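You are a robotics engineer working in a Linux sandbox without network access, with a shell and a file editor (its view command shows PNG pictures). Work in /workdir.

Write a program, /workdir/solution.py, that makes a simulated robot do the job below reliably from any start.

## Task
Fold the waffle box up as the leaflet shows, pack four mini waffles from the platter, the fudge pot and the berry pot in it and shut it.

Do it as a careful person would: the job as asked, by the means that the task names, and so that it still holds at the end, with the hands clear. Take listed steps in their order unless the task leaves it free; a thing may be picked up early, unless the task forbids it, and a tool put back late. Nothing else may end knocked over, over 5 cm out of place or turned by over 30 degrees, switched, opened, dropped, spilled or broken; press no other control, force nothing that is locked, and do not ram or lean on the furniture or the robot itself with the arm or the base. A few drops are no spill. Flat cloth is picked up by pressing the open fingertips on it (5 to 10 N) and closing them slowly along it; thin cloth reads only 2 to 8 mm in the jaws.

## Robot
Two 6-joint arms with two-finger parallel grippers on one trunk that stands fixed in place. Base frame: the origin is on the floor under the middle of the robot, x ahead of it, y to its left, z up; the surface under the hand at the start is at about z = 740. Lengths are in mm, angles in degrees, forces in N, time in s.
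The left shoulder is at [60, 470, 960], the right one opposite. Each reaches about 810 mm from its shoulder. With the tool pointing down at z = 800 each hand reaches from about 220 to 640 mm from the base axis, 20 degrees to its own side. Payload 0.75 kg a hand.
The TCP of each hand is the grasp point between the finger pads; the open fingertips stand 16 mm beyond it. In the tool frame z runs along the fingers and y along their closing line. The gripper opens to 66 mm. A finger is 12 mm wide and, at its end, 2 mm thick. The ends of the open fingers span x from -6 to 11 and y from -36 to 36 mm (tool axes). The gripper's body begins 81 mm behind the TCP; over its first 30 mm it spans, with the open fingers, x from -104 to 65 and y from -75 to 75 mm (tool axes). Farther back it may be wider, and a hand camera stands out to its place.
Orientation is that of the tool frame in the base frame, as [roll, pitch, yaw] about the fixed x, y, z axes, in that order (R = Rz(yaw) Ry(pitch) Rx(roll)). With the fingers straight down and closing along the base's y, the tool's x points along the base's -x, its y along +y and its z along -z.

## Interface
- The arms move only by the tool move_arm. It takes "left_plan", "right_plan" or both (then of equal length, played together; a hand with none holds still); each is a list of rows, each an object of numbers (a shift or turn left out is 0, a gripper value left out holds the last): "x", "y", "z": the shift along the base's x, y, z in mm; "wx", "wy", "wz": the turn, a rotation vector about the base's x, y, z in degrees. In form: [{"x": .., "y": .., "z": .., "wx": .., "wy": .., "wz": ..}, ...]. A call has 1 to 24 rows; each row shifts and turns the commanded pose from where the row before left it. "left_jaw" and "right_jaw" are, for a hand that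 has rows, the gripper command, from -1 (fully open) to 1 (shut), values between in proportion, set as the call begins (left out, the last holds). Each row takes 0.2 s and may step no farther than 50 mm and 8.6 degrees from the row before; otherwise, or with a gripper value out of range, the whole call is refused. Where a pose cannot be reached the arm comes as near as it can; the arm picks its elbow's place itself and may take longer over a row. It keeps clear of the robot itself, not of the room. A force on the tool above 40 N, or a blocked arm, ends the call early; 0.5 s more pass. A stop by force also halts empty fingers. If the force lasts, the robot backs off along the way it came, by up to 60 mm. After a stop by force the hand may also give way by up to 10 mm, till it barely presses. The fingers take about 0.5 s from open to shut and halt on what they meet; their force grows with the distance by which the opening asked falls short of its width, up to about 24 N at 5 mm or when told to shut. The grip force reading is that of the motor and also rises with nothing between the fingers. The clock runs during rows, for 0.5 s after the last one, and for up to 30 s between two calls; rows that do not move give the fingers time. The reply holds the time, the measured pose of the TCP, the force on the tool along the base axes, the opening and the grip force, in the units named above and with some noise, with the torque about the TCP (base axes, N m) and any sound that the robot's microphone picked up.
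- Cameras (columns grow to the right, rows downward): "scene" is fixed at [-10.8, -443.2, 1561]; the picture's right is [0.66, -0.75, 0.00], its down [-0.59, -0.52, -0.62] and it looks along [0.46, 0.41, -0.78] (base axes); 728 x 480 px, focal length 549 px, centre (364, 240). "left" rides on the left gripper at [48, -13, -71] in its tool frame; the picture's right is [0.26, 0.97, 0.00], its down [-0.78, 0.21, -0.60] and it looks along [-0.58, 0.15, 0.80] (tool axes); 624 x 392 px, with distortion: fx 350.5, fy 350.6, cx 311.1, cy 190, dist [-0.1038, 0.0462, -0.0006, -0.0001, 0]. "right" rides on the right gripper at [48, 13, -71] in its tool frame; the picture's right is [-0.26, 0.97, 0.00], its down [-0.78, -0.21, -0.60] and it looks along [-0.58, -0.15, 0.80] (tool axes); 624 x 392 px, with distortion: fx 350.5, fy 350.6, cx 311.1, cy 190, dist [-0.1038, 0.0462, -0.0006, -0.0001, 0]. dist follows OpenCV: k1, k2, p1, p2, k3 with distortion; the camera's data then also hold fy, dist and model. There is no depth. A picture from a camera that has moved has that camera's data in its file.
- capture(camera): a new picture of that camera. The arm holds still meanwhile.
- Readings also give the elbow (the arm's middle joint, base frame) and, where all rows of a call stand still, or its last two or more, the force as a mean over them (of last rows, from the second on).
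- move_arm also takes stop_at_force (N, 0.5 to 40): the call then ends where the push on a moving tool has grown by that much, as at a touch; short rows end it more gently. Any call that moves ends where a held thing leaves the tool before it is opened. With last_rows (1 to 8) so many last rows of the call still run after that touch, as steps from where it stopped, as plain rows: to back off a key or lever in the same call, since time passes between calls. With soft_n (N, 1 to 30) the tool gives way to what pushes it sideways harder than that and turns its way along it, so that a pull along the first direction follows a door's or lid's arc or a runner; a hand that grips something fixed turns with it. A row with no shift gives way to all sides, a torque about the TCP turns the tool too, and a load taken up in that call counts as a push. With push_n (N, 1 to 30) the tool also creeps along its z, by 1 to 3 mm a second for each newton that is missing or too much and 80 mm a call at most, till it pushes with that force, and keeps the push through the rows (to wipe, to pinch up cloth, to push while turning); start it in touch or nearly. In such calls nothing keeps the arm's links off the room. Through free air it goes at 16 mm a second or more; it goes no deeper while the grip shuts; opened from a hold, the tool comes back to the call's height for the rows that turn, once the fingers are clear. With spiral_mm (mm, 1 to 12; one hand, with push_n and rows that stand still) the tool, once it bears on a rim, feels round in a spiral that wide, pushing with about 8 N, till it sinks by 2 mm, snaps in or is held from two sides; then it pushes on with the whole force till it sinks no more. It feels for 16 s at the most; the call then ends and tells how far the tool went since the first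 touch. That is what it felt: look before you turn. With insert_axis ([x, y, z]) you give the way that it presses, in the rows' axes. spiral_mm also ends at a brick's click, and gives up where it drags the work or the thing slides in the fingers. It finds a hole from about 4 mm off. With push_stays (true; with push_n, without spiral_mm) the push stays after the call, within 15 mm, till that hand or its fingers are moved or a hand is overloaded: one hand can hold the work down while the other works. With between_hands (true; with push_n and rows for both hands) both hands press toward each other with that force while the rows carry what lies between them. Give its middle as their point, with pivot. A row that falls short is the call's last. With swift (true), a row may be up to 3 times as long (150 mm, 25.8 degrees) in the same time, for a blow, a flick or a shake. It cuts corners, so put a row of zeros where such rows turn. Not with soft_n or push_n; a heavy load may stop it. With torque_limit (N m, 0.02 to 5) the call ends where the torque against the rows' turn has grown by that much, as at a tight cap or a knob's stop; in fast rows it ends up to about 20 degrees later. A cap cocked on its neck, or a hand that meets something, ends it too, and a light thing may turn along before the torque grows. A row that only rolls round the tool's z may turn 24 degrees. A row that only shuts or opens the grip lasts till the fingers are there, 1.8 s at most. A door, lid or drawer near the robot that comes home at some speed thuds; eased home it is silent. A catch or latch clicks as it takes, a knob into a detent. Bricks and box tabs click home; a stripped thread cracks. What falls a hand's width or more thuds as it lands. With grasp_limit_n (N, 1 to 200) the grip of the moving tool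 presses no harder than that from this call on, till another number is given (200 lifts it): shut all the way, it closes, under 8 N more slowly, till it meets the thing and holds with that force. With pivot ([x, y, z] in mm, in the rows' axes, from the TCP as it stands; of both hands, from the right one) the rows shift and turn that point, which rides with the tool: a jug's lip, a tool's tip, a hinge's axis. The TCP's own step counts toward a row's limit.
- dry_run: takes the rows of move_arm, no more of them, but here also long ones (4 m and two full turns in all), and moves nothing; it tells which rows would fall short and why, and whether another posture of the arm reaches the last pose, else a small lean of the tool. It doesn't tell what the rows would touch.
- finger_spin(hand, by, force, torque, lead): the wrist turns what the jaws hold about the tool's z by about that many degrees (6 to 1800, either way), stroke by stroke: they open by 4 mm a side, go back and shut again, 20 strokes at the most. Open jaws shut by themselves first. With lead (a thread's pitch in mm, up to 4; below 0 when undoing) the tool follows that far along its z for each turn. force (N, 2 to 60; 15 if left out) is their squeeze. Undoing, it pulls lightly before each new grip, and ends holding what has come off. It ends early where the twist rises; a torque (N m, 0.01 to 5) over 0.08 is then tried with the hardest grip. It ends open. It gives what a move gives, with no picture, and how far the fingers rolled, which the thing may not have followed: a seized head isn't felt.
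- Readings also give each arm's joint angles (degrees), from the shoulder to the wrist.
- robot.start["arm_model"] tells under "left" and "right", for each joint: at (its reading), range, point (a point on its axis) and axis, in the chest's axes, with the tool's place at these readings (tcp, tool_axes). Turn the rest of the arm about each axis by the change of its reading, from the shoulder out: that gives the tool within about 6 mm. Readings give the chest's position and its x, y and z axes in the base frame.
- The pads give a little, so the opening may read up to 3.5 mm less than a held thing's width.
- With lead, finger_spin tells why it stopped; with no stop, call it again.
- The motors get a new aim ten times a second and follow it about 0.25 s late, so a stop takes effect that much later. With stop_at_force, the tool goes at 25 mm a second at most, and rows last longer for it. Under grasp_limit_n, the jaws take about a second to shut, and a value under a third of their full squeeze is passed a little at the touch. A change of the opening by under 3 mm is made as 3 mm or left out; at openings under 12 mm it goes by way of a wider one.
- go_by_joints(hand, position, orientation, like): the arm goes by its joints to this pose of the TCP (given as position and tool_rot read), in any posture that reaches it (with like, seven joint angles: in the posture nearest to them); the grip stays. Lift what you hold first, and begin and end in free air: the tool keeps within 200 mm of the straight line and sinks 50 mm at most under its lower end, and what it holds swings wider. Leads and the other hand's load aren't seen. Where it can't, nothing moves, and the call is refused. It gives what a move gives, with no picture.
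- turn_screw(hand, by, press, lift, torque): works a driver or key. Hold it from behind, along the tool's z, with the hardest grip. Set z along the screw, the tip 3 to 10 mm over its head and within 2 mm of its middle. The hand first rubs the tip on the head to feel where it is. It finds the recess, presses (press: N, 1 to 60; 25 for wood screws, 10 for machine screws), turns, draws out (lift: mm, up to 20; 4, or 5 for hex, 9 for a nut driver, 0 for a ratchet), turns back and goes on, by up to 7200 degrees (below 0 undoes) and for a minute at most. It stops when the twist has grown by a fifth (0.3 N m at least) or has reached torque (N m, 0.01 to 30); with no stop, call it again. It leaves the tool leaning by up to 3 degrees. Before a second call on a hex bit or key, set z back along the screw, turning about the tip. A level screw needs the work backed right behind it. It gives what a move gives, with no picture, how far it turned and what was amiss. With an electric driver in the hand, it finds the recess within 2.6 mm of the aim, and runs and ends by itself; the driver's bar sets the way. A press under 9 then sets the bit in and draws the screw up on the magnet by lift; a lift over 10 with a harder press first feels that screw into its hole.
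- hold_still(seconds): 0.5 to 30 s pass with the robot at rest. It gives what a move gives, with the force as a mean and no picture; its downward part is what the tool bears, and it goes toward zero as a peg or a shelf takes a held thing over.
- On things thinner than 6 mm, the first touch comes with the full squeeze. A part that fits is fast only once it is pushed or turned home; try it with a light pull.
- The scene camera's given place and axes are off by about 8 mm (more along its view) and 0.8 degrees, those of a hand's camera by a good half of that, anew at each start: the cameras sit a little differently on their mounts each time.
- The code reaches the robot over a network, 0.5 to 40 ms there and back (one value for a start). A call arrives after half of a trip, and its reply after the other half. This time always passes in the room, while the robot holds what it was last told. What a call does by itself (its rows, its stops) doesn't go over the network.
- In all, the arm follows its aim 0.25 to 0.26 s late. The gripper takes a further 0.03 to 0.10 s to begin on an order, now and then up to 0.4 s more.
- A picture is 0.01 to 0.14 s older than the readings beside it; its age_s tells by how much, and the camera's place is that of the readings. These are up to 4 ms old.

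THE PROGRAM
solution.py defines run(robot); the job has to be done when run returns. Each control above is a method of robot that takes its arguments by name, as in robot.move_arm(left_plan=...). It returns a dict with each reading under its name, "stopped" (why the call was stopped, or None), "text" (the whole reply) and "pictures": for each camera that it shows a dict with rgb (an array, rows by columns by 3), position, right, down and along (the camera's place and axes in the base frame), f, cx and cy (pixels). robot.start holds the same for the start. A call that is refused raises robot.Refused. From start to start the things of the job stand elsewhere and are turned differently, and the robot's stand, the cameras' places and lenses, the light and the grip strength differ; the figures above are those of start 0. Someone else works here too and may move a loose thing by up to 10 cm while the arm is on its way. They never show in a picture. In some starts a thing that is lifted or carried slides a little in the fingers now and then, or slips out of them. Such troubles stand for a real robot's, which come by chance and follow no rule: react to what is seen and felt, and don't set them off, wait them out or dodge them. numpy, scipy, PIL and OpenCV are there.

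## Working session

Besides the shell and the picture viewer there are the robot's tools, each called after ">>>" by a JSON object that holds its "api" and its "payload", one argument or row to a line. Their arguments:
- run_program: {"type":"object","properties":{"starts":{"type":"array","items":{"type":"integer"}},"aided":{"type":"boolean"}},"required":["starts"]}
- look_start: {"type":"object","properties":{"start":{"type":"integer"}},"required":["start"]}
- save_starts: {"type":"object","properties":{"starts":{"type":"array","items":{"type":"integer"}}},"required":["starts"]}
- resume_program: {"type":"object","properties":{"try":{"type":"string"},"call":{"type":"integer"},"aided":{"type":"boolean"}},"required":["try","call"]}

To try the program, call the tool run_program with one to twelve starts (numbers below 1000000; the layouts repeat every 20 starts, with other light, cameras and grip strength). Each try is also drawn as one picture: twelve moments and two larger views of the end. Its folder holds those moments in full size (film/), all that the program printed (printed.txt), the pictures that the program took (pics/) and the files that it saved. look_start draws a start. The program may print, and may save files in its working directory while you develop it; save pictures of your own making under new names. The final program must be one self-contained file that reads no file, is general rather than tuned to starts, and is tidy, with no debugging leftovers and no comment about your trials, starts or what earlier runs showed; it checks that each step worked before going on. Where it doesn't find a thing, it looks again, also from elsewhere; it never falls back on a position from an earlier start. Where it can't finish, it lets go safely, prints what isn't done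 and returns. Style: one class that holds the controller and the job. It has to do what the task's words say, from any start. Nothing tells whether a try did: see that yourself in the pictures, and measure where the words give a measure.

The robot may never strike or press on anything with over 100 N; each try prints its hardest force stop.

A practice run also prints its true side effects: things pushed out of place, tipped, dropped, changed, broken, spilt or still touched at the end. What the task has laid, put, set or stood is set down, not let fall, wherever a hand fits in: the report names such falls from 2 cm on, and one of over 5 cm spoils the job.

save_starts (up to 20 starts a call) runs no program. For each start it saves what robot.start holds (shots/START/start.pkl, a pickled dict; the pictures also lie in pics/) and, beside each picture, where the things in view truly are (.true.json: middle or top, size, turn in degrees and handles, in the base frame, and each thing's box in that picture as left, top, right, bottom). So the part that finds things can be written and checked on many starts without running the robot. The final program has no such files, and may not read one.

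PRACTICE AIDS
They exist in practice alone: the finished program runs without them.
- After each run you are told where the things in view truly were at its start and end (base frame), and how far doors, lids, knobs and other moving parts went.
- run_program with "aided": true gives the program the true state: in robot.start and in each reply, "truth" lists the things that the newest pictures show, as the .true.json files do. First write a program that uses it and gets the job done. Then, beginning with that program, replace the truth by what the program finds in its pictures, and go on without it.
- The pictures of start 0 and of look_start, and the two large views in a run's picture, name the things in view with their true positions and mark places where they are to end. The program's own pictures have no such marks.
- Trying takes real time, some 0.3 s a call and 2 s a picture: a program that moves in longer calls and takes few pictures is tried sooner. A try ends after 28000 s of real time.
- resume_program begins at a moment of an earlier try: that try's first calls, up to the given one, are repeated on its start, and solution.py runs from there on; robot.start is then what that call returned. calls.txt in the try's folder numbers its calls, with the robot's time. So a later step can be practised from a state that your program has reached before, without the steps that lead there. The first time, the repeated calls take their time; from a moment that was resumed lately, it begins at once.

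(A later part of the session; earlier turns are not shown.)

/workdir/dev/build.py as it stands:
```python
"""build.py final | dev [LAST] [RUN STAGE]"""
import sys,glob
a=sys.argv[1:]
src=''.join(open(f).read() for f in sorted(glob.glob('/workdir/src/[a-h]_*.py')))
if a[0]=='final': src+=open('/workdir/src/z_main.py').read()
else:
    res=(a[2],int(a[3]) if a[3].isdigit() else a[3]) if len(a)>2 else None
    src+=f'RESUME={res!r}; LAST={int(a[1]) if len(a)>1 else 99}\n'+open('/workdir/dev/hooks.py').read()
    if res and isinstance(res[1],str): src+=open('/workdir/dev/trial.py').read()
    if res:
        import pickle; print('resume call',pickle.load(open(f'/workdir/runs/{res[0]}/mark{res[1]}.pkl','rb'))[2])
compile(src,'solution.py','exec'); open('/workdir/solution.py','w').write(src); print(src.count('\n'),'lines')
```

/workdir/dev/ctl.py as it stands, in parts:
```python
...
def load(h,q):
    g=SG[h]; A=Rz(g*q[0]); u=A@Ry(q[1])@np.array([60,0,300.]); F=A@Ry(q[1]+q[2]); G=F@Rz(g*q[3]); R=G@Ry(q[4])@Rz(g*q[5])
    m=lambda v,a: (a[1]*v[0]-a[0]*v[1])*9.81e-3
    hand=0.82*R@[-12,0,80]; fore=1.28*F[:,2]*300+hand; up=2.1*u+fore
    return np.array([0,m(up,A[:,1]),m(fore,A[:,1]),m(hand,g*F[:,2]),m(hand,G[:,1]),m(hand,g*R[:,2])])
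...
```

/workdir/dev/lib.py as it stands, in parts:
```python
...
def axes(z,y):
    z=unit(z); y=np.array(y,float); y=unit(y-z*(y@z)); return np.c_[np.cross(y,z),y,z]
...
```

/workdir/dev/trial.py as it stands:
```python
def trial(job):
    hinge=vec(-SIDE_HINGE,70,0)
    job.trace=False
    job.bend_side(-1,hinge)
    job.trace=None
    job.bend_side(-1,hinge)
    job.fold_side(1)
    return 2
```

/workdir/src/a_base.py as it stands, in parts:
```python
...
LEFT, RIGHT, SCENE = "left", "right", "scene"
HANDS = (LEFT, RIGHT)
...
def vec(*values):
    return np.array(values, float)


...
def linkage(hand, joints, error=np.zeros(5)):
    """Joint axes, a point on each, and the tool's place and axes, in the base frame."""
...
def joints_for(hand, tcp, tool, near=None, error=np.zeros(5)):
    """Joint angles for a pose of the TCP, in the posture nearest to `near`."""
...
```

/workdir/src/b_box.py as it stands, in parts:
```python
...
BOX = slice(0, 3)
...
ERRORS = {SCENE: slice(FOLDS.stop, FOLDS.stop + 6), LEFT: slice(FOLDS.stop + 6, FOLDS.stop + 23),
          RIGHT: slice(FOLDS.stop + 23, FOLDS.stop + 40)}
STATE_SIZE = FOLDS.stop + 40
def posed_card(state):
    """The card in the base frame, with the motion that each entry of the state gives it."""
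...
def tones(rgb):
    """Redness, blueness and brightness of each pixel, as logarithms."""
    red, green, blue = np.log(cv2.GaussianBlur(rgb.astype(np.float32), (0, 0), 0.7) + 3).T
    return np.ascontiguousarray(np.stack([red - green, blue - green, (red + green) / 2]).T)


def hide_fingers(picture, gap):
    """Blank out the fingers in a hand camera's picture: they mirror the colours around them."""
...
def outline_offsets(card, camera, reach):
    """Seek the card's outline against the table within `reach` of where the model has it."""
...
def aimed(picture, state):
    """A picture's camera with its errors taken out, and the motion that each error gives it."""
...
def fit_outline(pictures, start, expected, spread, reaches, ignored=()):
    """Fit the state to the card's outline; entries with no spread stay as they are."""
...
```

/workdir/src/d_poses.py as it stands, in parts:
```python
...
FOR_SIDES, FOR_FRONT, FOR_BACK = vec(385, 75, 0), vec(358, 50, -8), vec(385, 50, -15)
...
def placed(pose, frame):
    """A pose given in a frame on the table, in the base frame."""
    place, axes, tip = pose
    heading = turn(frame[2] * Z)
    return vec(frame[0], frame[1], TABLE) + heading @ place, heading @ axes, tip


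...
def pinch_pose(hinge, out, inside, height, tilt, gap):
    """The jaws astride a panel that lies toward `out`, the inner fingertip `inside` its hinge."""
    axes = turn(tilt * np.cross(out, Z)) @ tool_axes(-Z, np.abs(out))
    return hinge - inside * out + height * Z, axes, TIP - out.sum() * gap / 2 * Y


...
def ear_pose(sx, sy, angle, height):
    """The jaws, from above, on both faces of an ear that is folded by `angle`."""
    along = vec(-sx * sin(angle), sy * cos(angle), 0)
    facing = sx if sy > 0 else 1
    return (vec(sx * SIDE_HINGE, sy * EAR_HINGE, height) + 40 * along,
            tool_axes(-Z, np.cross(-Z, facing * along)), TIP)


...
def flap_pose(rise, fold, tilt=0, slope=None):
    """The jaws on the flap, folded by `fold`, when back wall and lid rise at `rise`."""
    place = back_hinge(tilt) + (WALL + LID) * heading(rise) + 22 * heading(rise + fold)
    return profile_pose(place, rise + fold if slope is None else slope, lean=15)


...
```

```bash
cd /workdir; cat >> dev/off.py <<'E'
from PIL import Image
def load_shot(run,rec,files=None):
    """rebuild a picture from a hooks record"""
    fs=files or sorted(glob.glob(f'/workdir/runs/{run}/pics/*_{rec["name"]}.json'))
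    lines=[l.split() for l in open(f'/workdir/runs/{run}/calls.txt')]
    caps=[int(l[0]) for l in lines if l[-1]=='capture' and l[0].isdigit()]
    allp=[f for f in sorted(glob.glob(f'/workdir/runs/{run}/pics/*.png'),key=lambda f:int(f.split('/')[-1].split('_')[0])) if not f.split('/')[-1].startswith('000_')]
    f=allp[caps.index(rec['n'])-len(caps)]
    assert rec['name'] in f,(f,rec['name'])
    rgb=np.array(Image.open(f).convert('RGB'))
    p=SimpleNamespace(**rec,rgb=rgb,file=f); p.tone=tones(rgb)
    if p.name!='scene': hide_fingers(p,rec['gap'])
    table,warm=rec['palette']; p.tone=((p.tone-table)/vec(warm,warm,1)).astype(np.float32)
    return p
def pickles(f):
    f=open(f,'rb')
    while True:
        try: yield pickle.load(f)
        except EOFError: return
E
cat > dev/v1.py <<'E'
from off import *
def spreads():
    spread = np.zeros(STATE_SIZE)
    spread[BOX], spread[ERRORS[SCENE]] = (30, 30, 10), (8, 8, 12, 0.8, 0.8, 0.8)
    for hand in HANDS: spread[ERRORS[hand]] = [1.5] * 3 + [0.6] * 2 + [1, 0.6, 0.6, 3, 0.7, 2.5] + [4] * 3 + [0.5] * 3
    return spread
def rms(pics,state):
    card=posed_card(state); o=[]
    for p in pics:
        e=outline_offsets(card,aimed(p,state),3); o.append(np.sqrt(np.mean(np.clip(e.offset[e.found],-1.5,1.5)**2)))
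    return np.array(o)
def tipdiff(a,b):
    out=[]
    for hand,pose in ((LEFT,pinch_pose(vec(-91,70,0),-X,5,3,0,60)),(LEFT,pinch_pose(vec(91,70,0),X,5,3,0,60)),(RIGHT,pinch_pose(-147*Y,-Y,5,3,0,60)),(RIGHT,ear_pose(-1,-1,90,33)),(LEFT,flap_pose(40,0))):
        fr=FOR_SIDES; place,axes,tip=placed(pose,fr+a[BOX]-b[BOX]); j=joints_for(hand,place-axes@tip,axes,None,a[ERRORS[hand]])-a[ERRORS[hand]][5:11]
        arm=linkage(hand,j+b[ERRORS[hand]][5:11],b[ERRORS[hand]]); out.append(arm.tcp+arm.tool@tip-placed(pose,fr)[0])
    return np.array(out)
if __name__=='__main__':
  for st in (0,4,7,12):
    run=f'088_start{st}'; recs=pickle.load(open(f'/workdir/runs/{run}/cal35.pkl','rb')); pics=[load_shot(run,r) for r in recs]
    state=pickle.load(open(f'/workdir/runs/{run}/mark1.pkl','rb'))[0]['state']
    b=[t for r in recs for t in r['truth'] if t['name']=='waffle box'][0]
    sp=spreads(); exp=np.zeros(STATE_SIZE); exp[BOX]=state[BOX]
    s1=fit_outline(pics,state,exp,sp,(3,2,2,2))
    exp[BOX]=*b['centre'][:2],b['yaw']; sp[BOX]=.05,.05,.3
    s2=fit_outline(pics,state,exp,sp,(8,6,4,3,2,2,2))
    print(st,'free',rms(pics,s1).mean().round(3),'pinned',rms(pics,s2).mean().round(3),s1[BOX],s2[BOX]); print(rms(pics,s1))
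    for s in (s1,s2): print('  ',s[ERRORS[LEFT]].round(1),'\n  ',s[ERRORS[RIGHT]].round(1))
    print(tipdiff(s1,s2).round(1).tolist())
E
cd dev; python3 v1.py
```

```text
0 free 0.3 pinned 0.302 [479.36  55.13   0.92] [478.    57.     1.03]
[0.35 0.38 0.22 0.37 0.36 0.23 0.24 0.37 0.31 0.32 0.49 0.17 0.16 0.34 0.19]
   [-0.1  1.4  0.8 -0.1 -0.8 -1.2  0.8  0.2  3.9 -0.7 -1.   0.1 -0.  -4.6 -0.   0.2  0.1] 
   [-0.2 -1.5  0.3  0.3  0.6 -0.9 -0.5  0.1  2.2 -0.6  0.   2.2  1.2 -6.6  0.2 -0.2 -0. ]
   [-2.   2.4  1.  -0.1 -0.8 -1.4  0.8  0.3  3.9 -0.7 -1.   0.2 -0.  -4.5 -0.   0.1  0.1] 
   [-0.4 -0.7  0.3  0.4  0.6 -0.7 -0.4  0.1  2.2 -0.6  0.   2.1  1.2 -6.6  0.2 -0.2 -0. ]
[[-0.0, -0.1, 0.1], [0.0, -0.2, 0.0], [0.0, -0.2, -0.0], [-0.0, -0.3, -0.1], [0.1, -0.2, 0.0]]
4 free 0.302 pinned 0.302 [446.23  81.12  -8.32] [448.    82.    -8.26]
[0.38 0.33 0.42 0.33 0.33 0.3  0.31 0.43 0.24 0.31 0.26 0.21 0.15 0.31 0.23]
   [ 0.  -0.6 -0.4  0.   0.4 -0.1 -0.6  0.3  0.1  0.1 -1.9 -0.7  5.4  0.6 -0.3 -0.  -0. ] 
   [-0.1  0.5  0.5  0.1  0.3 -0.  -0.1 -0.  -0.2  0.5 -0.2  8.1  1.7 -9.4 -0.1  0.2 -0. ]
   [ 1.3 -0.1 -0.5  0.   0.4 -0.1 -0.6  0.3  0.1  0.1 -1.9 -0.8  5.5  0.6 -0.2 -0.  -0. ] 
   [ 1.9  0.9  0.5  0.1  0.3  0.  -0.  -0.1 -0.2  0.5 -0.2  8.1  1.7 -9.4 -0.1  0.2 -0. ]
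[[-0.0, -0.1, -0.0], [-0.0, -0.0, -0.0], [-0.0, -0.1, -0.0], [-0.1, -0.1, -0.1], [-0.1, -0.0, -0.0]]
7 free 0.311 pinned 0.318 [445.17  22.45  20.44] [439.01  25.    20.53]
[0.37 0.3  0.31 0.45 0.26 0.35 0.28 0.36 0.37 0.41 0.4  0.16 0.16 0.22 0.24]
   [ 0.1  0.1 -0.2 -0.3  0.1 -0.5  0.2 -0.1  1.9 -1.8  2.  -6.9  4.1 10.3  0.5  0.1 -0.1] 
   [-0.  -0.2  0.7 -0.2 -0.   0.5  0.1  0.1 -1.9 -1.4 -4.  -9.9  0.6  3.4  0.  -0.3 -0.2]
   [-5.8  2.2 -0.2 -0.3  0.2 -0.6  0.1  0.   1.9 -1.8  2.  -6.7  4.1 10.3  0.5  0.  -0.1] 
   [ -4.6   0.8   0.8  -0.2  -0.1   0.7   0.2   0.   -1.9  -1.3  -4.  -10.1   0.7   3.2  -0.   -0.3  -0.2]
[[0.2, 0.0, 0.1], [0.2, -0.3, -0.0], [0.2, -0.3, -0.1], [-0.0, -0.4, -0.2], [0.5, -0.3, -0.1]]
12 free 0.313 pinned 0.318 [442.92  71.38 -27.28] [448.99  68.   -27.46]
[0.33 0.29 0.29 0.38 0.31 0.36 0.36 0.41 0.3  0.31 0.42 0.22 0.15 0.35 0.21]
   [-0.2 -2.4  0.2  0.5  0.6  1.1 -0.3 -0.3 -4.3  2.5  1.5 -1.9  1.5 -3.6 -0.2  0.1 -0.1] 
   [ 0.2  2.2 -0.1  0.6  0.1 -0.5  0.4 -0.3  1.8  1.9  1.4 -1.1 -2.4  3.1 -0.2 -0.2  0.1]
   [ 6.4 -4.5 -0.6  0.5  0.5  1.2 -0.3 -0.3 -4.3  2.4  1.5 -1.9  1.7 -3.6 -0.2  0.1 -0.1] 
   [ 3.7  0.5  0.2  0.6  0.  -0.8  0.5 -0.3  1.8  1.8  1.4 -1.  -2.4  3.  -0.2 -0.2  0.1]
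[[-0.2, 0.2, -0.3], [-0.2, 0.4, -0.1], [-0.2, 0.3, -0.0], [-0.1, 0.4, -0.0], [-0.6, 0.5, -0.4]]
```

```bash
cd /workdir; sed -i 's/\[1.5\] \* 3 + \[0.6\]/[3] * 3 + [0.6]/' src/e_ctl.py; for r in 076 077 078 079 080; do echo "--- $r"; tail -n +3 runs/${r}_start3/solution.py | cut -c1-260; done; ls runs/076_start3/pics | tr '\n' ' ' | sed 's/[0-9]*_[a-z]*.json//g'
```

```text
--- 076
def run(robot):
    d=Exp(robot,'/workdir/marks/r074.pkl'); cams=['left','right','scene']; h='right'
    d.up('left',40); d.park('left'); d.slide(h,lambda:d.tray(25.5),(365,-30,5)); d.unclamp('right',30); d.sync('',cams=cams)
    goods=[((399,-221),-96,(-55.5,36),52),((484,-234),-100,(55.5,36),52),((569,-246),-89,(0,36),46),((387,-305),-101,(-55.5,-30),52),((472,-317),-95,(55.5,-30),52),((557,-329),-90,(0,-30),46)]
    for p,yaw,(x,y),w in goods:
        R=point(yaw+90,15,0); zg=11 if w==52 else 17
        P=lambda z:tip([*p,748+zg+z],R,x=3.5); Q=lambda z:tip(d.W(x,y,3+zg+z),d.pt(0,15,0),x=3.5)
        d.jmove(right=P(75),right_jaw=-1); d.move(right=P(30)); d.settle(h); d.move(right=P(0),v=12); d.settle(h)
        d.move(right=P(0),right_jaw=1,grasp_limit_n=4,rows=7); d.rep(h,'grip')
        d.move(right=P(60)); d.jmove(right=Q(65)); d.cap('right'); d.move(right=Q(30)); d.settle(h); d.move(right=Q(3),v=10); d.settle(h); d.move(right=Q(0),v=2); d.rep(h,'down')
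        d.move(right=Q(0),right_jaw=1-(w+8)/33,rows=3); d.move(right=Q(70)); d.cap('right')
        print([(t['name'][:5],d.Bx(t['centre']).round(),t['yaw']) for t in d.log[-1][3] if 'box' not in t['name'] and 'centre' in t and abs(d.Bx(t['centre'])[1])<95])
    d.jmove(right=tip(d.W(-40,-130,150),d.pt(90,20,0))); d.sync('',cams=cams); d.mark('u')
--- 077
def run(robot):
    d=Exp(robot,'/workdir/marks/u076.pkl'); cams=['left','right','scene']; h='right'
    for p,yaw,(x,y),w in [((562,-266),-90,(0,-30),46)]:
        R=point(yaw+90,15,0); zg=11 if w==52 else 17
        P=lambda z:tip([*p,748+zg+z],R,x=3.5); Q=lambda z:tip(d.W(x,y,3+zg+z),d.pt(0,15,0),x=3.5)
        d.jmove(right=P(75),right_jaw=-1); d.move(right=P(30)); d.settle(h); d.move(right=P(0),v=12); d.settle(h)
        d.move(right=P(0),right_jaw=1,grasp_limit_n=4,rows=7); d.rep(h,'grip')
        d.move(right=P(60)); d.jmove(right=Q(65)); d.move(right=Q(30)); d.settle(h); d.move(right=Q(3),v=10); d.settle(h); d.move(right=Q(0),v=2); d.rep(h,'down')
        d.move(right=Q(0),right_jaw=1-(w+8)/33,rows=3,grasp_limit_n=200); d.move(right=Q(90))
    d.mark('v')
    e=lambda a:np.array([np.cos(np.radians(a)),np.sin(np.radians(a))])
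    Rr=lambda p,phi,g=40,k=-1:d.yz(*p,phi,flip=-1,at=(1.5,k*g/2,16))
    Lf=lambda p,phi,k,g=66:d.yz(*p,phi,flip=-1,at=(1.5,k*g/2,16))
    d.jmove(right=Rr((-140,110),130),right_jaw=1-40/33); d.move(right=Rr((-125,22),135)); d.move(right=Rr((-99,22),135),v=5); d.settle('right')
    H=np.array([96.7,1.5]); B=lambda b,s:H+s*e(b)+1.5*e(b-90)
    d.jmove(left=Lf((380,230),50,-1),left_jaw=-1); d.move(left=[Lf((350,105),15,-1),Lf(B(30,200),15,-1)])
    d.move(left=[Lf(B(b,s),p,-1) for b,s,p in ((40,185,18),(55,160,22),(75,140,28),(90,125,28))],v=15); d.rep('left','upright',cams); d.mark('w')
    K=np.array([96.7,52.6]); Lp=lambda lam,s:K+s*e(180-lam)+1.5*e(90-lam)
    for lam,s_,p in ((75,66,28),(60,58,28)):
        d.move(left=Lf(Lp(lam,s_),p,-1),v=6); d.rep('left',f'lam {lam}',cams)
    d.move(left=Lf((98.2,35),28,1),v=8); d.rep('left','corner',cams); d.mark('s')
    for p in (36,44,50):
        d.move(left=Lf((98.2,35),p,1),w=3); d.rep('left',f'phi {p}',cams)
    d.mark('t')
--- 078
def run(robot):
    d=Exp(robot,'/workdir/marks/v077.pkl'); cams=['right','scene']; h='right'
    e=lambda a:np.array([np.cos(np.radians(a)),np.sin(np.radians(a))])
    Rr=lambda p,phi,g=40,k=-1:d.yz(*p,phi,flip=-1,at=(1.5,k*g/2,16))
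    Lf=lambda p,phi,k,g=66:d.yz(*p,phi,flip=-1,at=(1.5,k*g/2,16))
    d.jmove(right=Rr((-140,110),135,0),right_jaw=1); d.move(right=Rr((-120,25),145,0)); d.move(right=Rr((-100,25),145,0),v=5); d.settle('right')
    H=np.array([96.7,1.5]); B=lambda b,s:H+s*e(b)+1.5*e(b-90)
    d.jmove(left=Lf((380,230),50,-1),left_jaw=-1); d.move(left=[Lf((350,105),15,-1),Lf(B(30,200),15,-1)])
    d.move(left=[Lf(B(b,s),p,-1) for b,s,p in ((40,185,18),(55,160,22),(75,130,28),(90,105,28))],v=15); d.rep('left','upright',cams); d.mark('w')
    K=np.array([96.7,52.6]); Lp=lambda lam,s:K+s*e(180-lam)+1.5*e(90-lam)
    d.move(left=Lf((114,38),28,1),v=6); d.rep('left','near',cams)
    d.move(left=Lf((98.2,35),28,1),v=5); d.rep('left','corner',cams); d.mark('s')
    for p in (36,44,50):
        d.move(left=Lf((98.2,35),p,1),w=3); d.rep('left',f'phi {p}',cams)
    d.settle('left'); d.rep('left',f'settled',cams)
    d.move(right=Rr((-140,30),145,0)); d.move(right=Rr((-150,120),130,0),right_jaw=1-40/33); d.rep('left',f'right away',cams)
    d.mark('t')
--- 079
def run(robot):
    d=Exp(robot,'/workdir/marks/t077.pkl'); cams=['right','scene']; h='right'
    e=lambda a:np.array([np.cos(np.radians(a)),np.sin(np.radians(a))])
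    Rr=lambda p,phi,g=40,k=-1:d.yz(*p,phi,flip=-1,at=(1.5,k*g/2,16))
    Lf=lambda p,phi,k,g=66:d.yz(*p,phi,flip=-1,at=(1.5,k*g/2,16))
    d.pose=(380.6,-18.2,1.2)
    d.move(left=Lf((88,60),68,1),w=4); d.resync('left'); d.move(left=Lf((110,60),70,1),v=6); d.rep('left','a',cams)
    d.move(left=[Lf((106,38),55,1),Lf((98.2,35),50,1)],v=6); d.rep('left','b',cams)
    d.move(right=Rr((-170,50),140),v=10); d.resync('right'); d.move(right=Rr((-150,130),120)); d.sync('right away',cams=cams); d.mark('t')
    K=np.array([96.7,52.6])
    def corner(lam,f,back=0,g=40,r=20):
        C=K+183.2*e(180-lam); fd=180-lam+f
        return Rr(C+r*e(fd)+1.5*e(fd-90)+back*e(135-lam),135-lam,g)
    d.move(right=corner(25,70,25)); d.settle('right')
    for lam,f in ((24,75),(22,92),(20,108),(14,108),(9,108)):
        d.move(right=corner(lam,f),v=4); d.rep('right',f'{lam} {f}',cams)
    d.mark('x')
--- 080
def run(robot):
    d=Exp(robot,'/workdir/marks/x079.pkl'); cams=['right','scene']; h='right'
    Rr=lambda p,phi,g=40,k=-1:d.yz(*p,phi,flip=-1,at=(1.5,k*g/2,16))
    Lf=lambda p,phi,k,g=66:d.yz(*p,phi,flip=-1,at=(1.5,k*g/2,16))
    d.move(right=[Rr((-53,81),115,40,1),Rr((-53,76),100,40,1),Rr((-53,70),90,40,1)],w=4); d.rep(h,'vert',cams)
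    d.move(right=Rr((-53,54),90,40,1),v=3); d.at[h]=np.array([1.5,0,16]); d.press(h,5); d.rep(h,'down',cams); d.mark('y')
    d.robot.hold_still(seconds=30); d.rep(h,'held',cams)
    d.unhold(h,60); d.rep(h,'right off',cams); d.robot.hold_still(seconds=5); d.rep(h,'right off',cams)
    d.move(left=Lf((115,45),50,1),v=4); d.move(left=Lf((170,110),50,1)); d.rep(h,'left off',cams)
    for k in range(2): d.robot.hold_still(seconds=30); d.rep(h,'wait',cams)
    d.mark('z')
 666_scene.png  672_left.png  673_right.png  674_scene.png  689_right.png  702_right.png  715_right.png  729_right.png  745_right.png  759_right.png  771_right.png  782_right.png  798_right.png  812_right.png  827_right.png  837_right.png  839_left.png  840_right.png  841_scene.png 
```

```bash
cd /workdir; for r in 076 079 080; do echo "--- $r"; cut -c1-170 runs/${r}_start3/printed.txt | tail -32; done
```

```text
--- 076
   (366.9,-29.9,4.3|0) top=87 flap=61 in=92 fw=89 F=90 N=90 Nw=84
grip r 25,-172,20 17,-218,21 F 3,2,0 g 46.4 2
down r -52,61,17 -52,15,16 F -3,-4,3 g 46.4 3
[('mini ', array([-55.,  35.,  13.]), -86.0)]
grip r 112,-190,23 101,-234,23 F 0,2,-1 g 45.8 2
down r 58,60,16 59,14,16 F -5,-6,4 g 46.1 3
[('mini ', array([53., 35., 13.]), -86.0)]
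grip r 189,-208,27 186,-252,27 F 2,1,0 g 43.8 5
down r 2,57,21 2,14,21 F -2,-0,5 g 43.5 5
[('mini ', array([53., 35., 13.]), -86.0), ('fudge', array([-0., 33., 19.]), -86.0)]
grip r 7,-257,19 -4,-299,19 F -2,-1,3 g 44.4 4
down r -53,-8,17 -53,-52,17 F -1,1,5 g 44.4 4
[('mini ', array([-55.,  35.,  13.]), -86.0), ('mini ', array([53., 35., 13.]), -86.0), ('mini ', array([-55., -32.,  13.]), -86.0), ('fudge', array([-0., 33., 19.]), -86
grip r 89,-271,21 82,-315,21 F 3,1,-0 g 44.1 4
down r 57,-8,16 57,-52,16 F -2,-3,6 g 44.1 4
[('mini ', array([53., 35., 13.]), -86.0), ('mini ', array([-55., -32.,  13.]), -86.0), ('mini ', array([ 55., -32.,  13.]), -86.0), ('fudge', array([-0., 33., 19.]), -86
grip r 171,-313,29 F 4,1,-2 g 0.0 0
down r 1,-30,21 F 1,-0,2 g 0.0 0
[('mini ', array([53., 35., 13.]), -86.0), ('mini ', array([-55., -32.,  13.]), -86.0), ('mini ', array([ 55., -32.,  13.]), -86.0), ('fudge', array([-0., 33., 19.]), -86
   (366.9,-29.9,4.3|0) flap=61 top=87 fw=89 in=92 Nw=84 N=90 Fw=85 F=90
MARK u076 call 774
--- 079
a l 1,107,61 0,48,82 F 5,-3,1 g 62.9 0   (381.0,-16.8,2.4|0) top=86 fw=90 in=93 bw=87 lid=66 flap=61 Fbe=89 Fw=87 Nw=88 F=89 N=90
b l 3,99,37 3,51,77 F -1,4,5 g 63.2 1   (381.2,-16.8,2.3|0) top=86 fw=90 in=93 bw=90 Fbe=90 lid=64 flap=60 Fw=87 Nw=88 F=89 N=90
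  right away (381.4,-17.4,2.1|0) bw=90 flap=60 lid=64 top=86 Fw=87 Nw=88 F=89 N=90 fw=89 in=93
MARK t079 call 849
24 75 r 1,-47,128 1,-85,113 F 0,-1,3 g 40.6 1   (381.3,-17.4,2.1|0) flap=71 bw=90 lid=66 top=86 in=93 Fw=87 Nw=88 F=89 N=90
22 92 r 2,-46,119 2,-83,103 F -1,-1,3 g 40.6 1   (381.6,-17.4,2.3|0) flap=83 bw=90 top=86 lid=68 in=93 fw=89 Fw=88 Nw=88 F=89 N=90
20 108 r 3,-44,112 3,-81,95 F -2,-2,3 g 40.9 1   (382.2,-17.6,2.8|0) flap=93 bw=89 top=86 lid=71 in=93 fw=89 Fw=88 Nw=88 F=89 N=90
14 108 r 3,-49,98 3,-84,77 F 0,-3,2 g 40.6 0   (382.4,-17.6,2.8|0) flap=92 bw=88 top=86 in=93 fw=89 lid=78 Fw=88 Nw=88 F=89 N=90
9 108 r 5,-53,87 5,-85,63 F 1,-0,3 g 39.7 1   (382.4,-17.6,2.8|0) flap=93 top=87 bw=88 in=93 fw=89 lid=81 Fw=88 Nw=88 F=89 N=90
MARK x079 call 866
--- 080
vert r 2,-52,71 1,-91,71 F -0,-2,2 g 39.4 0   (382.0,-18.2,2.4|0) flap=91 top=87 bw=87 in=93 fw=89 lid=87 Fw=88 Nw=88 F=89 N=90
down r 1,-52,56 1,-91,56 F -2,-2,12 g 39.4 1   None top=87 bw=88 flap=87 in=93 fw=90 lid=92 Fw=88 Nw=88 F=89 N=90
MARK y080 call 873
held r 1,-52,56 1,-91,56 F -2,-2,12 g 39.4 1   None top=87 bw=88 flap=87 in=93 fw=90 lid=92 Fw=88 Nw=88 F=89 N=90
right off r 1,-52,112 1,-92,112 F 1,2,-3 g 39.4 0   None bw=88 top=87 lid=92 flap=87 in=93 fw=89 Fw=88 Nw=88 F=89 N=90
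right off r 1,-52,112 1,-92,112 F 1,2,-3 g 39.4 0   None bw=88 top=87 lid=92 flap=87 in=93 fw=89 Fw=88 Nw=88 F=89 N=90
left off r 1,-51,115 1,-91,115 F 2,0,-1 g 39.4 0   None top=87 flap=87 in=93 fw=89 lid=92 bw=88 Fw=88 Nw=88 F=89 N=90
wait r 1,-51,115 1,-91,115 F 2,0,-1 g 39.4 0   None top=87 flap=87 in=93 fw=89 lid=92 bw=88 Fw=88 Nw=88 F=89 N=90
wait r 1,-51,115 1,-91,115 F 2,0,-1 g 39.4 0   None top=87 flap=87 in=93 fw=89 lid=92 bw=88 Fw=88 Nw=88 F=89 N=90
MARK z080 call 893
```

```bash
cd /workdir; python3 dev/build.py dev 8
```

```text
1300 lines
```

>>> {"api": "run_program", "payload": {
  "starts": [3,0,7,9,12,13],
  "aided": true
}}

```text
start 3: the program ran to its end; ended at 1047 s after 474 calls; force stops 0; side effects: wx box front is still touched; wx box inner is still touched; picture: runs/089_start3/film.png
truly, at the start (base frame, mm): waffle box middle [473.0, 55.0, 741.0], turned -14.0 degrees; mini waffle middle [399.0, -221.0, 758.0], turned -96.0 degrees; waffle box inside top [473.0, 56.0, 743.0], turned -14.0 degrees; mini waffle middle [387.0, -305.0, 758.0], turned -101.0 degrees; mini waffle middle [472.0, -317.0, 758.0], turned -95.0 degrees; mini waffle middle [484.0, -234.0, 758.0], turned -100.0 degrees; fudge pot middle [569.0, -246.0, 764.0], turned -89.0 degrees; berry pot middle [557.0, -329.0, 764.0], turned -109.0 degrees; waffle box left side middle [359.0, 84.0, 741.0], turned to 0.0 degrees (shut 90.0, open 0.0); waffle box left front ear middle [329.0, -35.0, 741.0], turned to -0.0 degrees (shut 90.0, open 0.0); platter middle [477.0, -275.0, 744.0], turned -98.0 degrees; waffle box front wall middle [442.0, -64.0, 741.0], turned to -0.0 degrees (shut 90.0, open 0.0); waffle box wall top middle [435.0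, -92.0, 741.0], turned to -0.0 degrees (shut 90.0, open 0.0); waffle box inner wall middle [428.0, -119.0, 741.0], turned to 0.0 degrees (shut 90.0, open 0.0); waffle box left back ear middle [389.0, 202.0, 741.0], turned to 0.0 degrees (shut 90.0, open 0.0); waffle box back wall middle [503.0, 173.0, 741.0], turned to -0.0 degrees (shut 90.0, open 0.0)
truly, at the end (base frame, mm): waffle box middle [353.0, 57.0, 741.0], turned 5.0 degrees; mini waffle middle [399.0, -221.0, 758.0], turned -96.0 degrees; waffle box inside top [353.0, 59.0, 743.0], turned 5.0 degrees; mini waffle middle [387.0, -305.0, 758.0], turned -101.0 degrees; mini waffle middle [472.0, -317.0, 758.0], turned -95.0 degrees; mini waffle middle [484.0, -234.0, 758.0], turned -100.0 degrees; fudge pot middle [569.0, -246.0, 764.0], turned -89.0 degrees; berry pot middle [557.0, -329.0, 764.0], turned -109.0 degrees; waffle box wall top middle [361.0, -35.0, 793.0], turned to 84.4 degrees (shut 90.0, open 0.0); waffle box inner wall middle [361.0, -32.0, 768.0], turned to 96.1 degrees (shut 90.0, open 0.0); waffle box front wall middle [361.0, -39.0, 767.0], turned to 89.9 degrees (shut 90.0, open 0.0); waffle box right front ear middle [423.0, -30.0, 767.0], turned to 89.6 degrees (shut 90.0, open 0.0); waffle box lid flap middle [328.0, 332.0, 908.0], turned to 60.5 degrees (shut 90.0, open 0.0); waffle box right side middle [444.0, 65.0, 767.0], turned to 89.9 degrees (shut 90.0, open 0.0); waffle box left side middle [262.0, 49.0, 767.0], turned to 90.8 degrees (shut 90.0, open 0.0); waffle box right back ear middle [407.0, 156.0, 767.0], turned to 89.4 degrees (shut 90.0, open 0.0)
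truly, parts that move: waffle box left side turns from 90 (shut) to 0 (open) degrees: 0 at the start, 0 to 143.7 on the way, 90.8 at the end; waffle box left front ear turns from 90 (shut) to 0 (open) degrees: -0 at the start, -17.2 to 145.7 on the way, 89.6 at the end; waffle box front wall turns from 90 (shut) to 0 (open) degrees: -0 at the start, -0.2 to 90.4 on the way, 89.9 at the end; waffle box wall top turns from 90 (shut) to 0 (open) degrees: -0 at the start, -0 to 97.5 on the way, 84.4 at the end; waffle box inner wall turns from 90 (shut) to 0 (open) degrees: 0 at the start, -1.3 to 109.1 on the way, 96.1 at the end; waffle box left back ear turns from 90 (shut) to 0 (open) degrees: 0 at the start, -17.5 to 143.9 on the way, 86.9 at the end; waffle box back wall turns from 90 (shut) to 0 (open) degrees: -0 at the start, -1.1 to 37.1 on the way, 36.9 at the end; waffle box left lid wing turns from 90 (shut) to 0 (open) degrees: 0 at the start, -2.2 to 150.8 on the way, 90.2 at the end
done

start 0: the program ran to its end; ended at 727 s after 372 calls; force stops 0; side effects: wx box front is still touched; wx box inner is still touched; wx box left back ear is still touched; picture: runs/089_start0/film.png
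truly, at the start (base frame, mm): waffle box middle [478.0, 57.0, 741.0], turned 1.0 degrees; mini waffle middle [482.0, -252.0, 758.0], turned -79.0 degrees; waffle box inside top [478.0, 59.0, 743.0], turned 1.0 degrees; mini waffle middle [417.0, -353.0, 758.0], turned -80.0 degrees; mini waffle middle [501.0, -334.0, 758.0], turned -74.0 degrees; mini waffle middle [398.0, -272.0, 758.0], turned -75.0 degrees; fudge pot middle [566.0, -233.0, 764.0], turned -68.0 degrees; berry pot middle [585.0, -315.0, 764.0], turned -88.0 degrees; waffle box left side middle [361.0, 55.0, 741.0], turned to 0.0 degrees (shut 90.0, open 0.0); waffle box left front ear middle [363.0, -67.0, 741.0], turned to -0.0 degrees (shut 90.0, open 0.0); waffle box left back ear middle [359.0, 177.0, 741.0], turned to 0.0 degrees (shut 90.0, open 0.0); waffle box front wall middle [480.0, -65.0, 741.0], turned to -0.0 degrees (shut 90.0, open 0.0); waffle box wall top middle [480.0, -94.0, 741.0], turned to -0.0 degrees (shut 90.0, open 0.0); waffle box back wall middle [476.0, 179.0, 741.0], turned to -0.0 degrees (shut 90.0, open 0.0); waffle box inner wall middle [481.0, -123.0, 741.0], turned to 0.0 degrees (shut 90.0, open 0.0); platter middle [490.0, -293.0, 744.0], turned -77.0 degrees
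truly, at the end (base frame, mm): waffle box middle [359.0, 55.0, 741.0], turned -7.0 degrees; mini waffle middle [482.0, -252.0, 758.0], turned -79.0 degrees; waffle box inside top [360.0, 56.0, 743.0], turned -7.0 degrees; mini waffle middle [417.0, -353.0, 758.0], turned -80.0 degrees; mini waffle middle [501.0, -334.0, 758.0], turned -74.0 degrees; mini waffle middle [398.0, -272.0, 758.0], turned -75.0 degrees; fudge pot middle [566.0, -233.0, 764.0], turned -68.0 degrees; berry pot middle [585.0, -315.0, 764.0], turned -88.0 degrees; waffle box wall top middle [347.0, -38.0, 793.0], turned to 85.8 degrees (shut 90.0, open 0.0); waffle box inner wall middle [348.0, -35.0, 768.0], turned to 94.8 degrees (shut 90.0, open 0.0); waffle box front wall middle [347.0, -41.0, 767.0], turned to 89.9 degrees (shut 90.0, open 0.0); waffle box left back ear middle [297.0, 135.0, 767.0], turned to 139.2 degrees (shut 90.0, open 0.0); waffle box left side middle [269.0, 67.0, 767.0], turned to 90.3 degrees (shut 90.0, open 0.0); waffle box back wall middle [375.0, 176.0, 741.0], turned to 0.0 degrees (shut 90.0, open 0.0); waffle box right side middle [451.0, 43.0, 767.0], turned to 89.0 degrees (shut 90.0, open 0.0); waffle box right back ear middle [470.0, 163.0, 767.0], turned to -7.9 degrees (shut 90.0, open 0.0)
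truly, parts that move: waffle box left side turns from 90 (shut) to 0 (open) degrees: 0 at the start, 0 to 143.6 on the way, 90.3 at the end; waffle box left front ear turns from 90 (shut) to 0 (open) degrees: -0 at the start, -16.8 to 147.1 on the way, 89.6 at the end; waffle box left back ear turns from 90 (shut) to 0 (open) degrees: 0 at the start, -17.1 to 139.4 on the way, 139.2 at the end; waffle box front wall turns from 90 (shut) to 0 (open) degrees: -0 at the start, -0.2 to 90.7 on the way, 89.9 at the end; waffle box wall top turns from 90 (shut) to 0 (open) degrees: -0 at the start, -0 to 97.9 on the way, 85.8 at the end; waffle box back wall turns from 90 (shut) to 0 (open) degrees: -0 at the start, -0.8 to 0.3 on the way, 0 at the end; waffle box inner wall turns from 90 (shut) to 0 (open) degrees: 0 at the start, -1.5 to 109.4 on the way, 94.8 at the end; waffle box left lid wing turns from 90 (shut) to 0 (open) degrees: 0 at the start, 0 to 0.2 on the way, 0.1 at the end
FAILED 5 folding the back ears in RuntimeError('a move fell short')

start 7: the program ran to its end; ended at 1037 s after 474 calls; force stops 0; side effects: wx box front is still touched; wx box inner is still touched; picture: runs/089_start7/film.png
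truly, at the start (base frame, mm): waffle box middle [439.0, 25.0, 741.0], turned 20.0 degrees; mini waffle middle [343.0, -276.0, 758.0], turned -80.0 degrees; waffle box inside top [439.0, 27.0, 743.0], turned 20.0 degrees; mini waffle middle [355.0, -359.0, 758.0], turned -85.0 degrees; mini waffle middle [440.0, -347.0, 758.0], turned -79.0 degrees; mini waffle middle [428.0, -264.0, 758.0], turned -84.0 degrees; fudge pot middle [513.0, -252.0, 764.0], turned -73.0 degrees; berry pot middle [525.0, -335.0, 764.0], turned -93.0 degrees; waffle box left side middle [329.0, -15.0, 741.0], turned to 0.0 degrees (shut 90.0, open 0.0); waffle box left front ear middle [372.0, -130.0, 741.0], turned to -0.0 degrees (shut 90.0, open 0.0); waffle box left back ear middle [287.0, 99.0, 741.0], turned to 0.0 degrees (shut 90.0, open 0.0); waffle box front wall middle [482.0, -89.0, 741.0], turned to -0.0 degrees (shut 90.0, open 0.0); waffle box back wall middle [397.0, 140.0, 741.0], turned to -0.0 degrees (shut 90.0, open 0.0); waffle box wall top middle [492.0, -116.0, 741.0], turned to -0.0 degrees (shut 90.0, open 0.0); waffle box inner wall middle [502.0, -143.0, 741.0], turned to 0.0 degrees (shut 90.0, open 0.0); platter middle [433.0, -306.0, 744.0], turned -82.0 degrees
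truly, at the end (base frame, mm): waffle box middle [350.0, 59.0, 741.0], turned 5.0 degrees; mini waffle middle [343.0, -276.0, 758.0], turned -80.0 degrees; waffle box inside top [350.0, 61.0, 743.0], turned 5.0 degrees; mini waffle middle [355.0, -359.0, 758.0], turned -85.0 degrees; mini waffle middle [440.0, -347.0, 758.0], turned -79.0 degrees; mini waffle middle [428.0, -264.0, 758.0], turned -84.0 degrees; fudge pot middle [513.0, -252.0, 764.0], turned -73.0 degrees; berry pot middle [525.0, -335.0, 764.0], turned -93.0 degrees; waffle box inner wall middle [359.0, -31.0, 768.0], turned to 93.8 degrees (shut 90.0, open 0.0); waffle box front wall middle [359.0, -37.0, 767.0], turned to 90.0 degrees (shut 90.0, open 0.0); waffle box wall top middle [359.0, -34.0, 793.0], turned to 86.8 degrees (shut 90.0, open 0.0); waffle box right front ear middle [421.0, -28.0, 767.0], turned to 89.6 degrees (shut 90.0, open 0.0); waffle box lid flap middle [325.0, 334.0, 908.0], turned to 61.2 degrees (shut 90.0, open 0.0); waffle box right side middle [441.0, 67.0, 767.0], turned to 90.4 degrees (shut 90.0, open 0.0); waffle box left side middle [259.0, 51.0, 767.0], turned to 89.7 degrees (shut 90.0, open 0.0); waffle box right back ear middle [404.0, 158.0, 767.0], turned to 88.5 degrees (shut 90.0, open 0.0)
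truly, parts that move: waffle box left side turns from 90 (shut) to 0 (open) degrees: 0 at the start, 0 to 143.8 on the way, 89.7 at the end; waffle box left front ear turns from 90 (shut) to 0 (open) degrees: -0 at the start, -17.4 to 147.1 on the way, 89.6 at the end; waffle box left back ear turns from 90 (shut) to 0 (open) degrees: 0 at the start, -17.7 to 146.8 on the way, 87.7 at the end; waffle box front wall turns from 90 (shut) to 0 (open) degrees: -0 at the start, -0.2 to 90.6 on the way, 90 at the end; waffle box back wall turns from 90 (shut) to 0 (open) degrees: -0 at the start, -1 to 35 on the way, 35 at the end; waffle box wall top turns from 90 (shut) to 0 (open) degrees: -0 at the start, -0 to 97.1 on the way, 86.8 at the end; waffle box inner wall turns from 90 (shut) to 0 (open) degrees: 0 at the start, -0.4 to 109.4 on the way, 93.8 at the end; waffle box lid flap turns from 90 (shut) to 0 (open) degrees: 0 at the start, -28.6 to 104 on the way, 61.2 at the end
done

start 9: the program ran to its end; ended at 1097 s after 500 calls; force stops 0; side effects: wx box front is still touched; wx box inner is still touched; picture: runs/089_start9/film.png
truly, at the start (base frame, mm): waffle box middle [380.0, 55.0, 741.0], turned -30.0 degrees; mini waffle middle [431.0, -255.0, 758.0], turned -86.0 degrees; waffle box inside top [381.0, 57.0, 743.0], turned -30.0 degrees; mini waffle middle [345.0, -264.0, 758.0], turned -82.0 degrees; mini waffle middle [354.0, -348.0, 758.0], turned -87.0 degrees; mini waffle middle [439.0, -339.0, 758.0], turned -81.0 degrees; fudge pot middle [516.0, -246.0, 764.0], turned -75.0 degrees; berry pot middle [525.0, -330.0, 764.0], turned -95.0 degrees; waffle box front wall middle [319.0, -51.0, 741.0],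 turned to -0.0 degrees (shut 90.0, open 0.0); waffle box wall top middle [305.0, -76.0, 741.0], turned to -0.0 degrees (shut 90.0, open 0.0); waffle box inner wall middle [291.0, -100.0, 741.0], turned to 0.0 degrees (shut 90.0, open 0.0); waffle box left side middle [279.0, 114.0, 741.0], turned to 0.0 degrees (shut 90.0, open 0.0); waffle box left front ear middle [218.0, 7.0, 741.0], turned to -0.0 degrees (shut 90.0, open 0.0); waffle box right side middle [482.0, -3.0, 741.0], turned to 0.0 degrees (shut 90.0, open 0.0); waffle box right front ear middle [420.0, -109.0, 741.0], turned to -0.0 degrees (shut 90.0, open 0.0); platter middle [434.0, -297.0, 744.0], turned -84.0 degrees
truly, at the end (base frame, mm): waffle box middle [357.0, 58.0, 741.0], turned 4.0 degrees; mini waffle middle [431.0, -255.0, 758.0], turned -86.0 degrees; waffle box inside top [357.0, 60.0, 743.0], turned 4.0 degrees; mini waffle middle [345.0, -264.0, 758.0], turned -82.0 degrees; mini waffle middle [354.0, -348.0, 758.0], turned -87.0 degrees; mini waffle middle [439.0, -339.0, 758.0], turned -81.0 degrees; fudge pot middle [516.0, -246.0, 764.0], turned -75.0 degrees; berry pot middle [525.0, -330.0, 764.0], turned -95.0 degrees; waffle box inner wall middle [364.0, -32.0, 768.0], turned to 96.0 degrees (shut 90.0, open 0.0); waffle box wall top middle [364.0, -35.0, 793.0], turned to 84.6 degrees (shut 90.0, open 0.0); waffle box front wall middle [365.0, -38.0, 767.0], turned to 89.9 degrees (shut 90.0, open 0.0); waffle box right front ear middle [426.0, -30.0, 767.0], turned to 89.6 degrees (shut 90.0, open 0.0); waffle box lid flap middle [336.0, 334.0, 908.0], turned to 61.2 degrees (shut 90.0, open 0.0); waffle box right side middle [448.0, 65.0, 767.0], turned to 89.9 degrees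 (shut 90.0, open 0.0); waffle box left side middle [266.0, 51.0, 767.0], turned to 90.8 degrees (shut 90.0, open 0.0); waffle box right back ear middle [413.0, 157.0, 767.0], turned to 88.4 degrees (shut 90.0, open 0.0)
truly, parts that move: waffle box front wall turns from 90 (shut) to 0 (open) degrees: -0 at the start, -0.2 to 90.6 on the way, 89.9 at the end; waffle box wall top turns from 90 (shut) to 0 (open) degrees: -0 at the start, -0 to 98.1 on the way, 84.6 at the end; waffle box inner wall turns from 90 (shut) to 0 (open) degrees: 0 at the start, -1.4 to 108.5 on the way, 96 at the end; waffle box left side turns from 90 (shut) to 0 (open) degrees: 0 at the start, 0 to 144 on the way, 90.8 at the end; waffle box left front ear turns from 90 (shut) to 0 (open) degrees: -0 at the start, -18 to 147.4 on the way, 89.6 at the end; waffle box right side turns from 90 (shut) to 0 (open) degrees: 0 at the start, 0 to 144.5 on the way, 89.9 at the end; waffle box right front ear turns from 90 (shut) to 0 (open) degrees: -0 at the start, -19.2 to 147.8 on the way, 89.6 at the end; waffle box left lid wing turns from 90 (shut) to 0 (open) degrees: 0 at the start, -1.3 to 150.2 on the way, 89.8 at the end
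done

start 12: the program ran to its end; ended at 173 s after 113 calls; force stops 1, the hardest at 40 N; side effects: wx box left side is still touched; picture: runs/089_start12/film.png
truly, at the start (base frame, mm): waffle box middle [449.0, 68.0, 741.0], turned -27.0 degrees; mini waffle middle [426.0, -326.0, 758.0], turned -93.0 degrees; waffle box inside top [449.0, 70.0, 743.0], turned -27.0 degrees; mini waffle middle [341.0, -316.0, 758.0], turned -99.0 degrees; mini waffle middle [350.0, -233.0, 758.0], turned -94.0 degrees; mini waffle middle [435.0, -242.0, 758.0], turned -98.0 degrees; fudge pot middle [521.0, -252.0, 764.0], turned -87.0 degrees; berry pot middle [512.0, -335.0, 764.0], turned -107.0 degrees; platter middle [430.0, -284.0, 744.0], turned -96.0 degrees; waffle box left front ear middle [288.0, 13.0, 741.0], turned to -0.0 degrees (shut 90.0, open 0.0); waffle box left side middle [345.0, 122.0, 741.0], turned to 0.0 degrees (shut 90.0, open 0.0); waffle box front wall middle [393.0, -41.0, 741.0], turned to -0.0 degrees (shut 90.0, open 0.0); waffle box wall top middle [379.0, -66.0, 741.0], turned to -0.0 degrees (shut 90.0, open 0.0); waffle box inner wall middle [366.0, -92.0, 741.0], turned to 0.0 degrees (shut 90.0, open 0.0); waffle box right front ear middle [496.0, -94.0, 741.0], turned to -0.0 degrees (shut 90.0, open 0.0); waffle box left back ear middle [400.0, 230.0, 741.0], turned to 0.0 degrees (shut 90.0, open 0.0)
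truly, at the end (base frame, mm): waffle box middle [404.0, 67.0, 741.0], turned 1.0 degrees; mini waffle middle [426.0, -326.0, 758.0], turned -93.0 degrees; waffle box inside top [404.0, 69.0, 743.0], turned 1.0 degrees; mini waffle middle [341.0, -316.0, 758.0], turned -99.0 degrees; mini waffle middle [350.0, -233.0, 758.0], turned -94.0 degrees; mini waffle middle [435.0, -242.0, 758.0], turned -98.0 degrees; fudge pot middle [521.0, -252.0, 764.0], turned -87.0 degrees; berry pot middle [512.0, -335.0, 764.0], turned -107.0 degrees; waffle box left back ear middle [289.0, 187.0, 754.0], turned to 0.1 degrees (shut 90.0, open 0.0); waffle box left side middle [290.0, 66.0, 754.0], turned to 28.9 degrees (shut 90.0, open 0.0); waffle box back wall middle [403.0, 189.0, 742.0], turned to 0.0 degrees (shut 90.0, open 0.0); waffle box left lid wing middle [294.0, 308.0, 742.0], turned to 0.2 degrees (shut 90.0, open 0.0); waffle box left front ear middle [292.0, -57.0, 754.0], turned to 0.0 degrees (shut 90.0, open 0.0); waffle box lid middle [401.0, 306.0, 742.0], turned to -0.0 degrees (shut 90.0, open 0.0); waffle box front wall middle [406.0, -55.0, 742.0], turned to 0.2 degrees (shut 90.0, open 0.0); waffle box right back ear middle [520.0, 190.0, 742.0], turned to 0.0 degrees (shut 90.0, open 0.0)
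truly, parts that move: waffle box left front ear turns from 90 (shut) to 0 (open) degrees: -0 at the start, -0 to -0 on the way, 0 at the end; waffle box left side turns from 90 (shut) to 0 (open) degrees: 0 at the start, 0 to 53.7 on the way, 28.9 at the end; waffle box front wall turns from 90 (shut) to 0 (open) degrees: -0 at the start, -0 to 0.3 on the way, 0.2 at the end; waffle box wall top turns from 90 (shut) to 0 (open) degrees: -0 at the start, -0 to 0.2 on the way, 0.2 at the end; waffle box inner wall turns from 90 (shut) to 0 (open) degrees: 0 at the start, 0 to 0 on the way, 0 at the end; waffle box right front ear turns from 90 (shut) to 0 (open) degrees: -0 at the start, -0 to -0 on the way, -0 at the end; waffle box left back ear turns from 90 (shut) to 0 (open) degrees: 0 at the start, 0 to 0.1 on the way, 0.1 at the end; waffle box left lid wing turns from 90 (shut) to 0 (open) degrees: 0 at the start, 0 to 0.2 on the way, 0.2 at the end
FAILED 1 folding the sides up RuntimeError('stopped in row 1 (left hand): the force on the tool passed its limit at 40 N (the readings are from after the stop); the commanded pose is now the measured one')

start 13: the program ran to its end; ended at 162 s after 103 calls; force stops 1, the hardest at 40 N; side effects: wx box left side is still touched; picture: runs/089_start13/film.png
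truly, at the start (base frame, mm): waffle box middle [448.0, 97.0, 741.0], turned -8.0 degrees; mini waffle middle [378.0, -224.0, 758.0], turned -106.0 degrees; waffle box inside top [449.0, 99.0, 743.0], turned -8.0 degrees; mini waffle middle [460.0, -250.0, 758.0], turned -110.0 degrees; mini waffle middle [352.0, -304.0, 758.0], turned -111.0 degrees; mini waffle middle [434.0, -330.0, 758.0], turned -105.0 degrees; fudge pot middle [542.0, -277.0, 764.0], turned -99.0 degrees; berry pot middle [516.0, -357.0, 764.0], turned -119.0 degrees; waffle box left front ear middle [316.0, -9.0, 741.0], turned to -0.0 degrees (shut 90.0, open 0.0); waffle box front wall middle [432.0, -24.0, 741.0], turned to -0.0 degrees (shut 90.0, open 0.0); waffle box wall top middle [429.0, -53.0, 741.0], turned to -0.0 degrees (shut 90.0, open 0.0); waffle box inner wall middle [425.0, -81.0, 741.0], turned to 0.0 degrees (shut 90.0, open 0.0); waffle box left side middle [332.0, 112.0, 741.0], turned to 0.0 degrees (shut 90.0, open 0.0); platter middle [446.0, -290.0, 744.0], turned -108.0 degrees; waffle box right front ear middle [548.0, -40.0, 741.0], turned to -0.0 degrees (shut 90.0, open 0.0); waffle box right side middle [565.0, 81.0, 741.0], turned to 0.0 degrees (shut 90.0, open 0.0)
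truly, at the end (base frame, mm): waffle box middle [392.0, 76.0, 741.0], turned 0.0 degrees; mini waffle middle [378.0, -224.0, 758.0], turned -106.0 degrees; mini waffle middle [460.0, -250.0, 758.0], turned -110.0 degrees; mini waffle middle [352.0, -304.0, 758.0], turned -111.0 degrees; mini waffle middle [434.0, -330.0, 758.0], turned -105.0 degrees; fudge pot middle [542.0, -277.0, 764.0], turned -99.0 degrees; berry pot middle [516.0, -357.0, 764.0], turned -119.0 degrees; waffle box left back ear middle [284.0, 199.0, 759.0], turned to 0.1 degrees (shut 90.0, open 0.0); waffle box left side middle [282.0, 77.0, 760.0], turned to 44.7 degrees (shut 90.0, open 0.0); waffle box back wall middle [393.0, 198.0, 742.0], turned to 0.2 degrees (shut 90.0, open 0.0); waffle box left front ear middle [282.0, -45.0, 759.0], turned to 0.0 degrees (shut 90.0, open 0.0); waffle box lid middle [394.0, 315.0, 742.0], turned to -0.2 degrees (shut 90.0, open 0.0); waffle box front wall middle [391.0, -46.0, 742.0], turned to 0.4 degrees (shut 90.0, open 0.0); waffle box right back ear middle [510.0, 197.0, 742.0], turned to 0.1 degrees (shut 90.0, open 0.0); waffle box right side middle [509.0, 75.0, 742.0], turned to 0.0 degrees (shut 90.0, open 0.0); waffle box wall top middle [391.0, -75.0, 742.0], turned to 0.1 degrees (shut 90.0, open 0.0)
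truly, parts that move: waffle box left front ear turns from 90 (shut) to 0 (open) degrees: -0 at the start, -0 to -0 on the way, 0 at the end; waffle box front wall turns from 90 (shut) to 0 (open) degrees: -0 at the start, -0 to 0.4 on the way, 0.4 at the end; waffle box wall top turns from 90 (shut) to 0 (open) degrees: -0 at the start, -0 to 0.1 on the way, 0.1 at the end; waffle box inner wall turns from 90 (shut) to 0 (open) degrees: 0 at the start, 0 to 0 on the way, 0 at the end; waffle box left side turns from 90 (shut) to 0 (open) degrees: 0 at the start, 0 to 44.7 on the way, 44.7 at the end; waffle box right front ear turns from 90 (shut) to 0 (open) degrees: -0 at the start, -0 to -0 on the way, 0 at the end; waffle box right side turns from 90 (shut) to 0 (open) degrees: 0 at the start, 0 to 0 on the way, 0 at the end; waffle box left lid wing turns from 90 (shut) to 0 (open) degrees: 0 at the start, 0 to 0.1 on the way, 0.1 at the end
FAILED 1 folding the sides up RuntimeError('stopped in row 24 (left hand): the force on the tool passed its limit at 40 N (the readings are from after the stop); the commanded pose is now the measured one')
```

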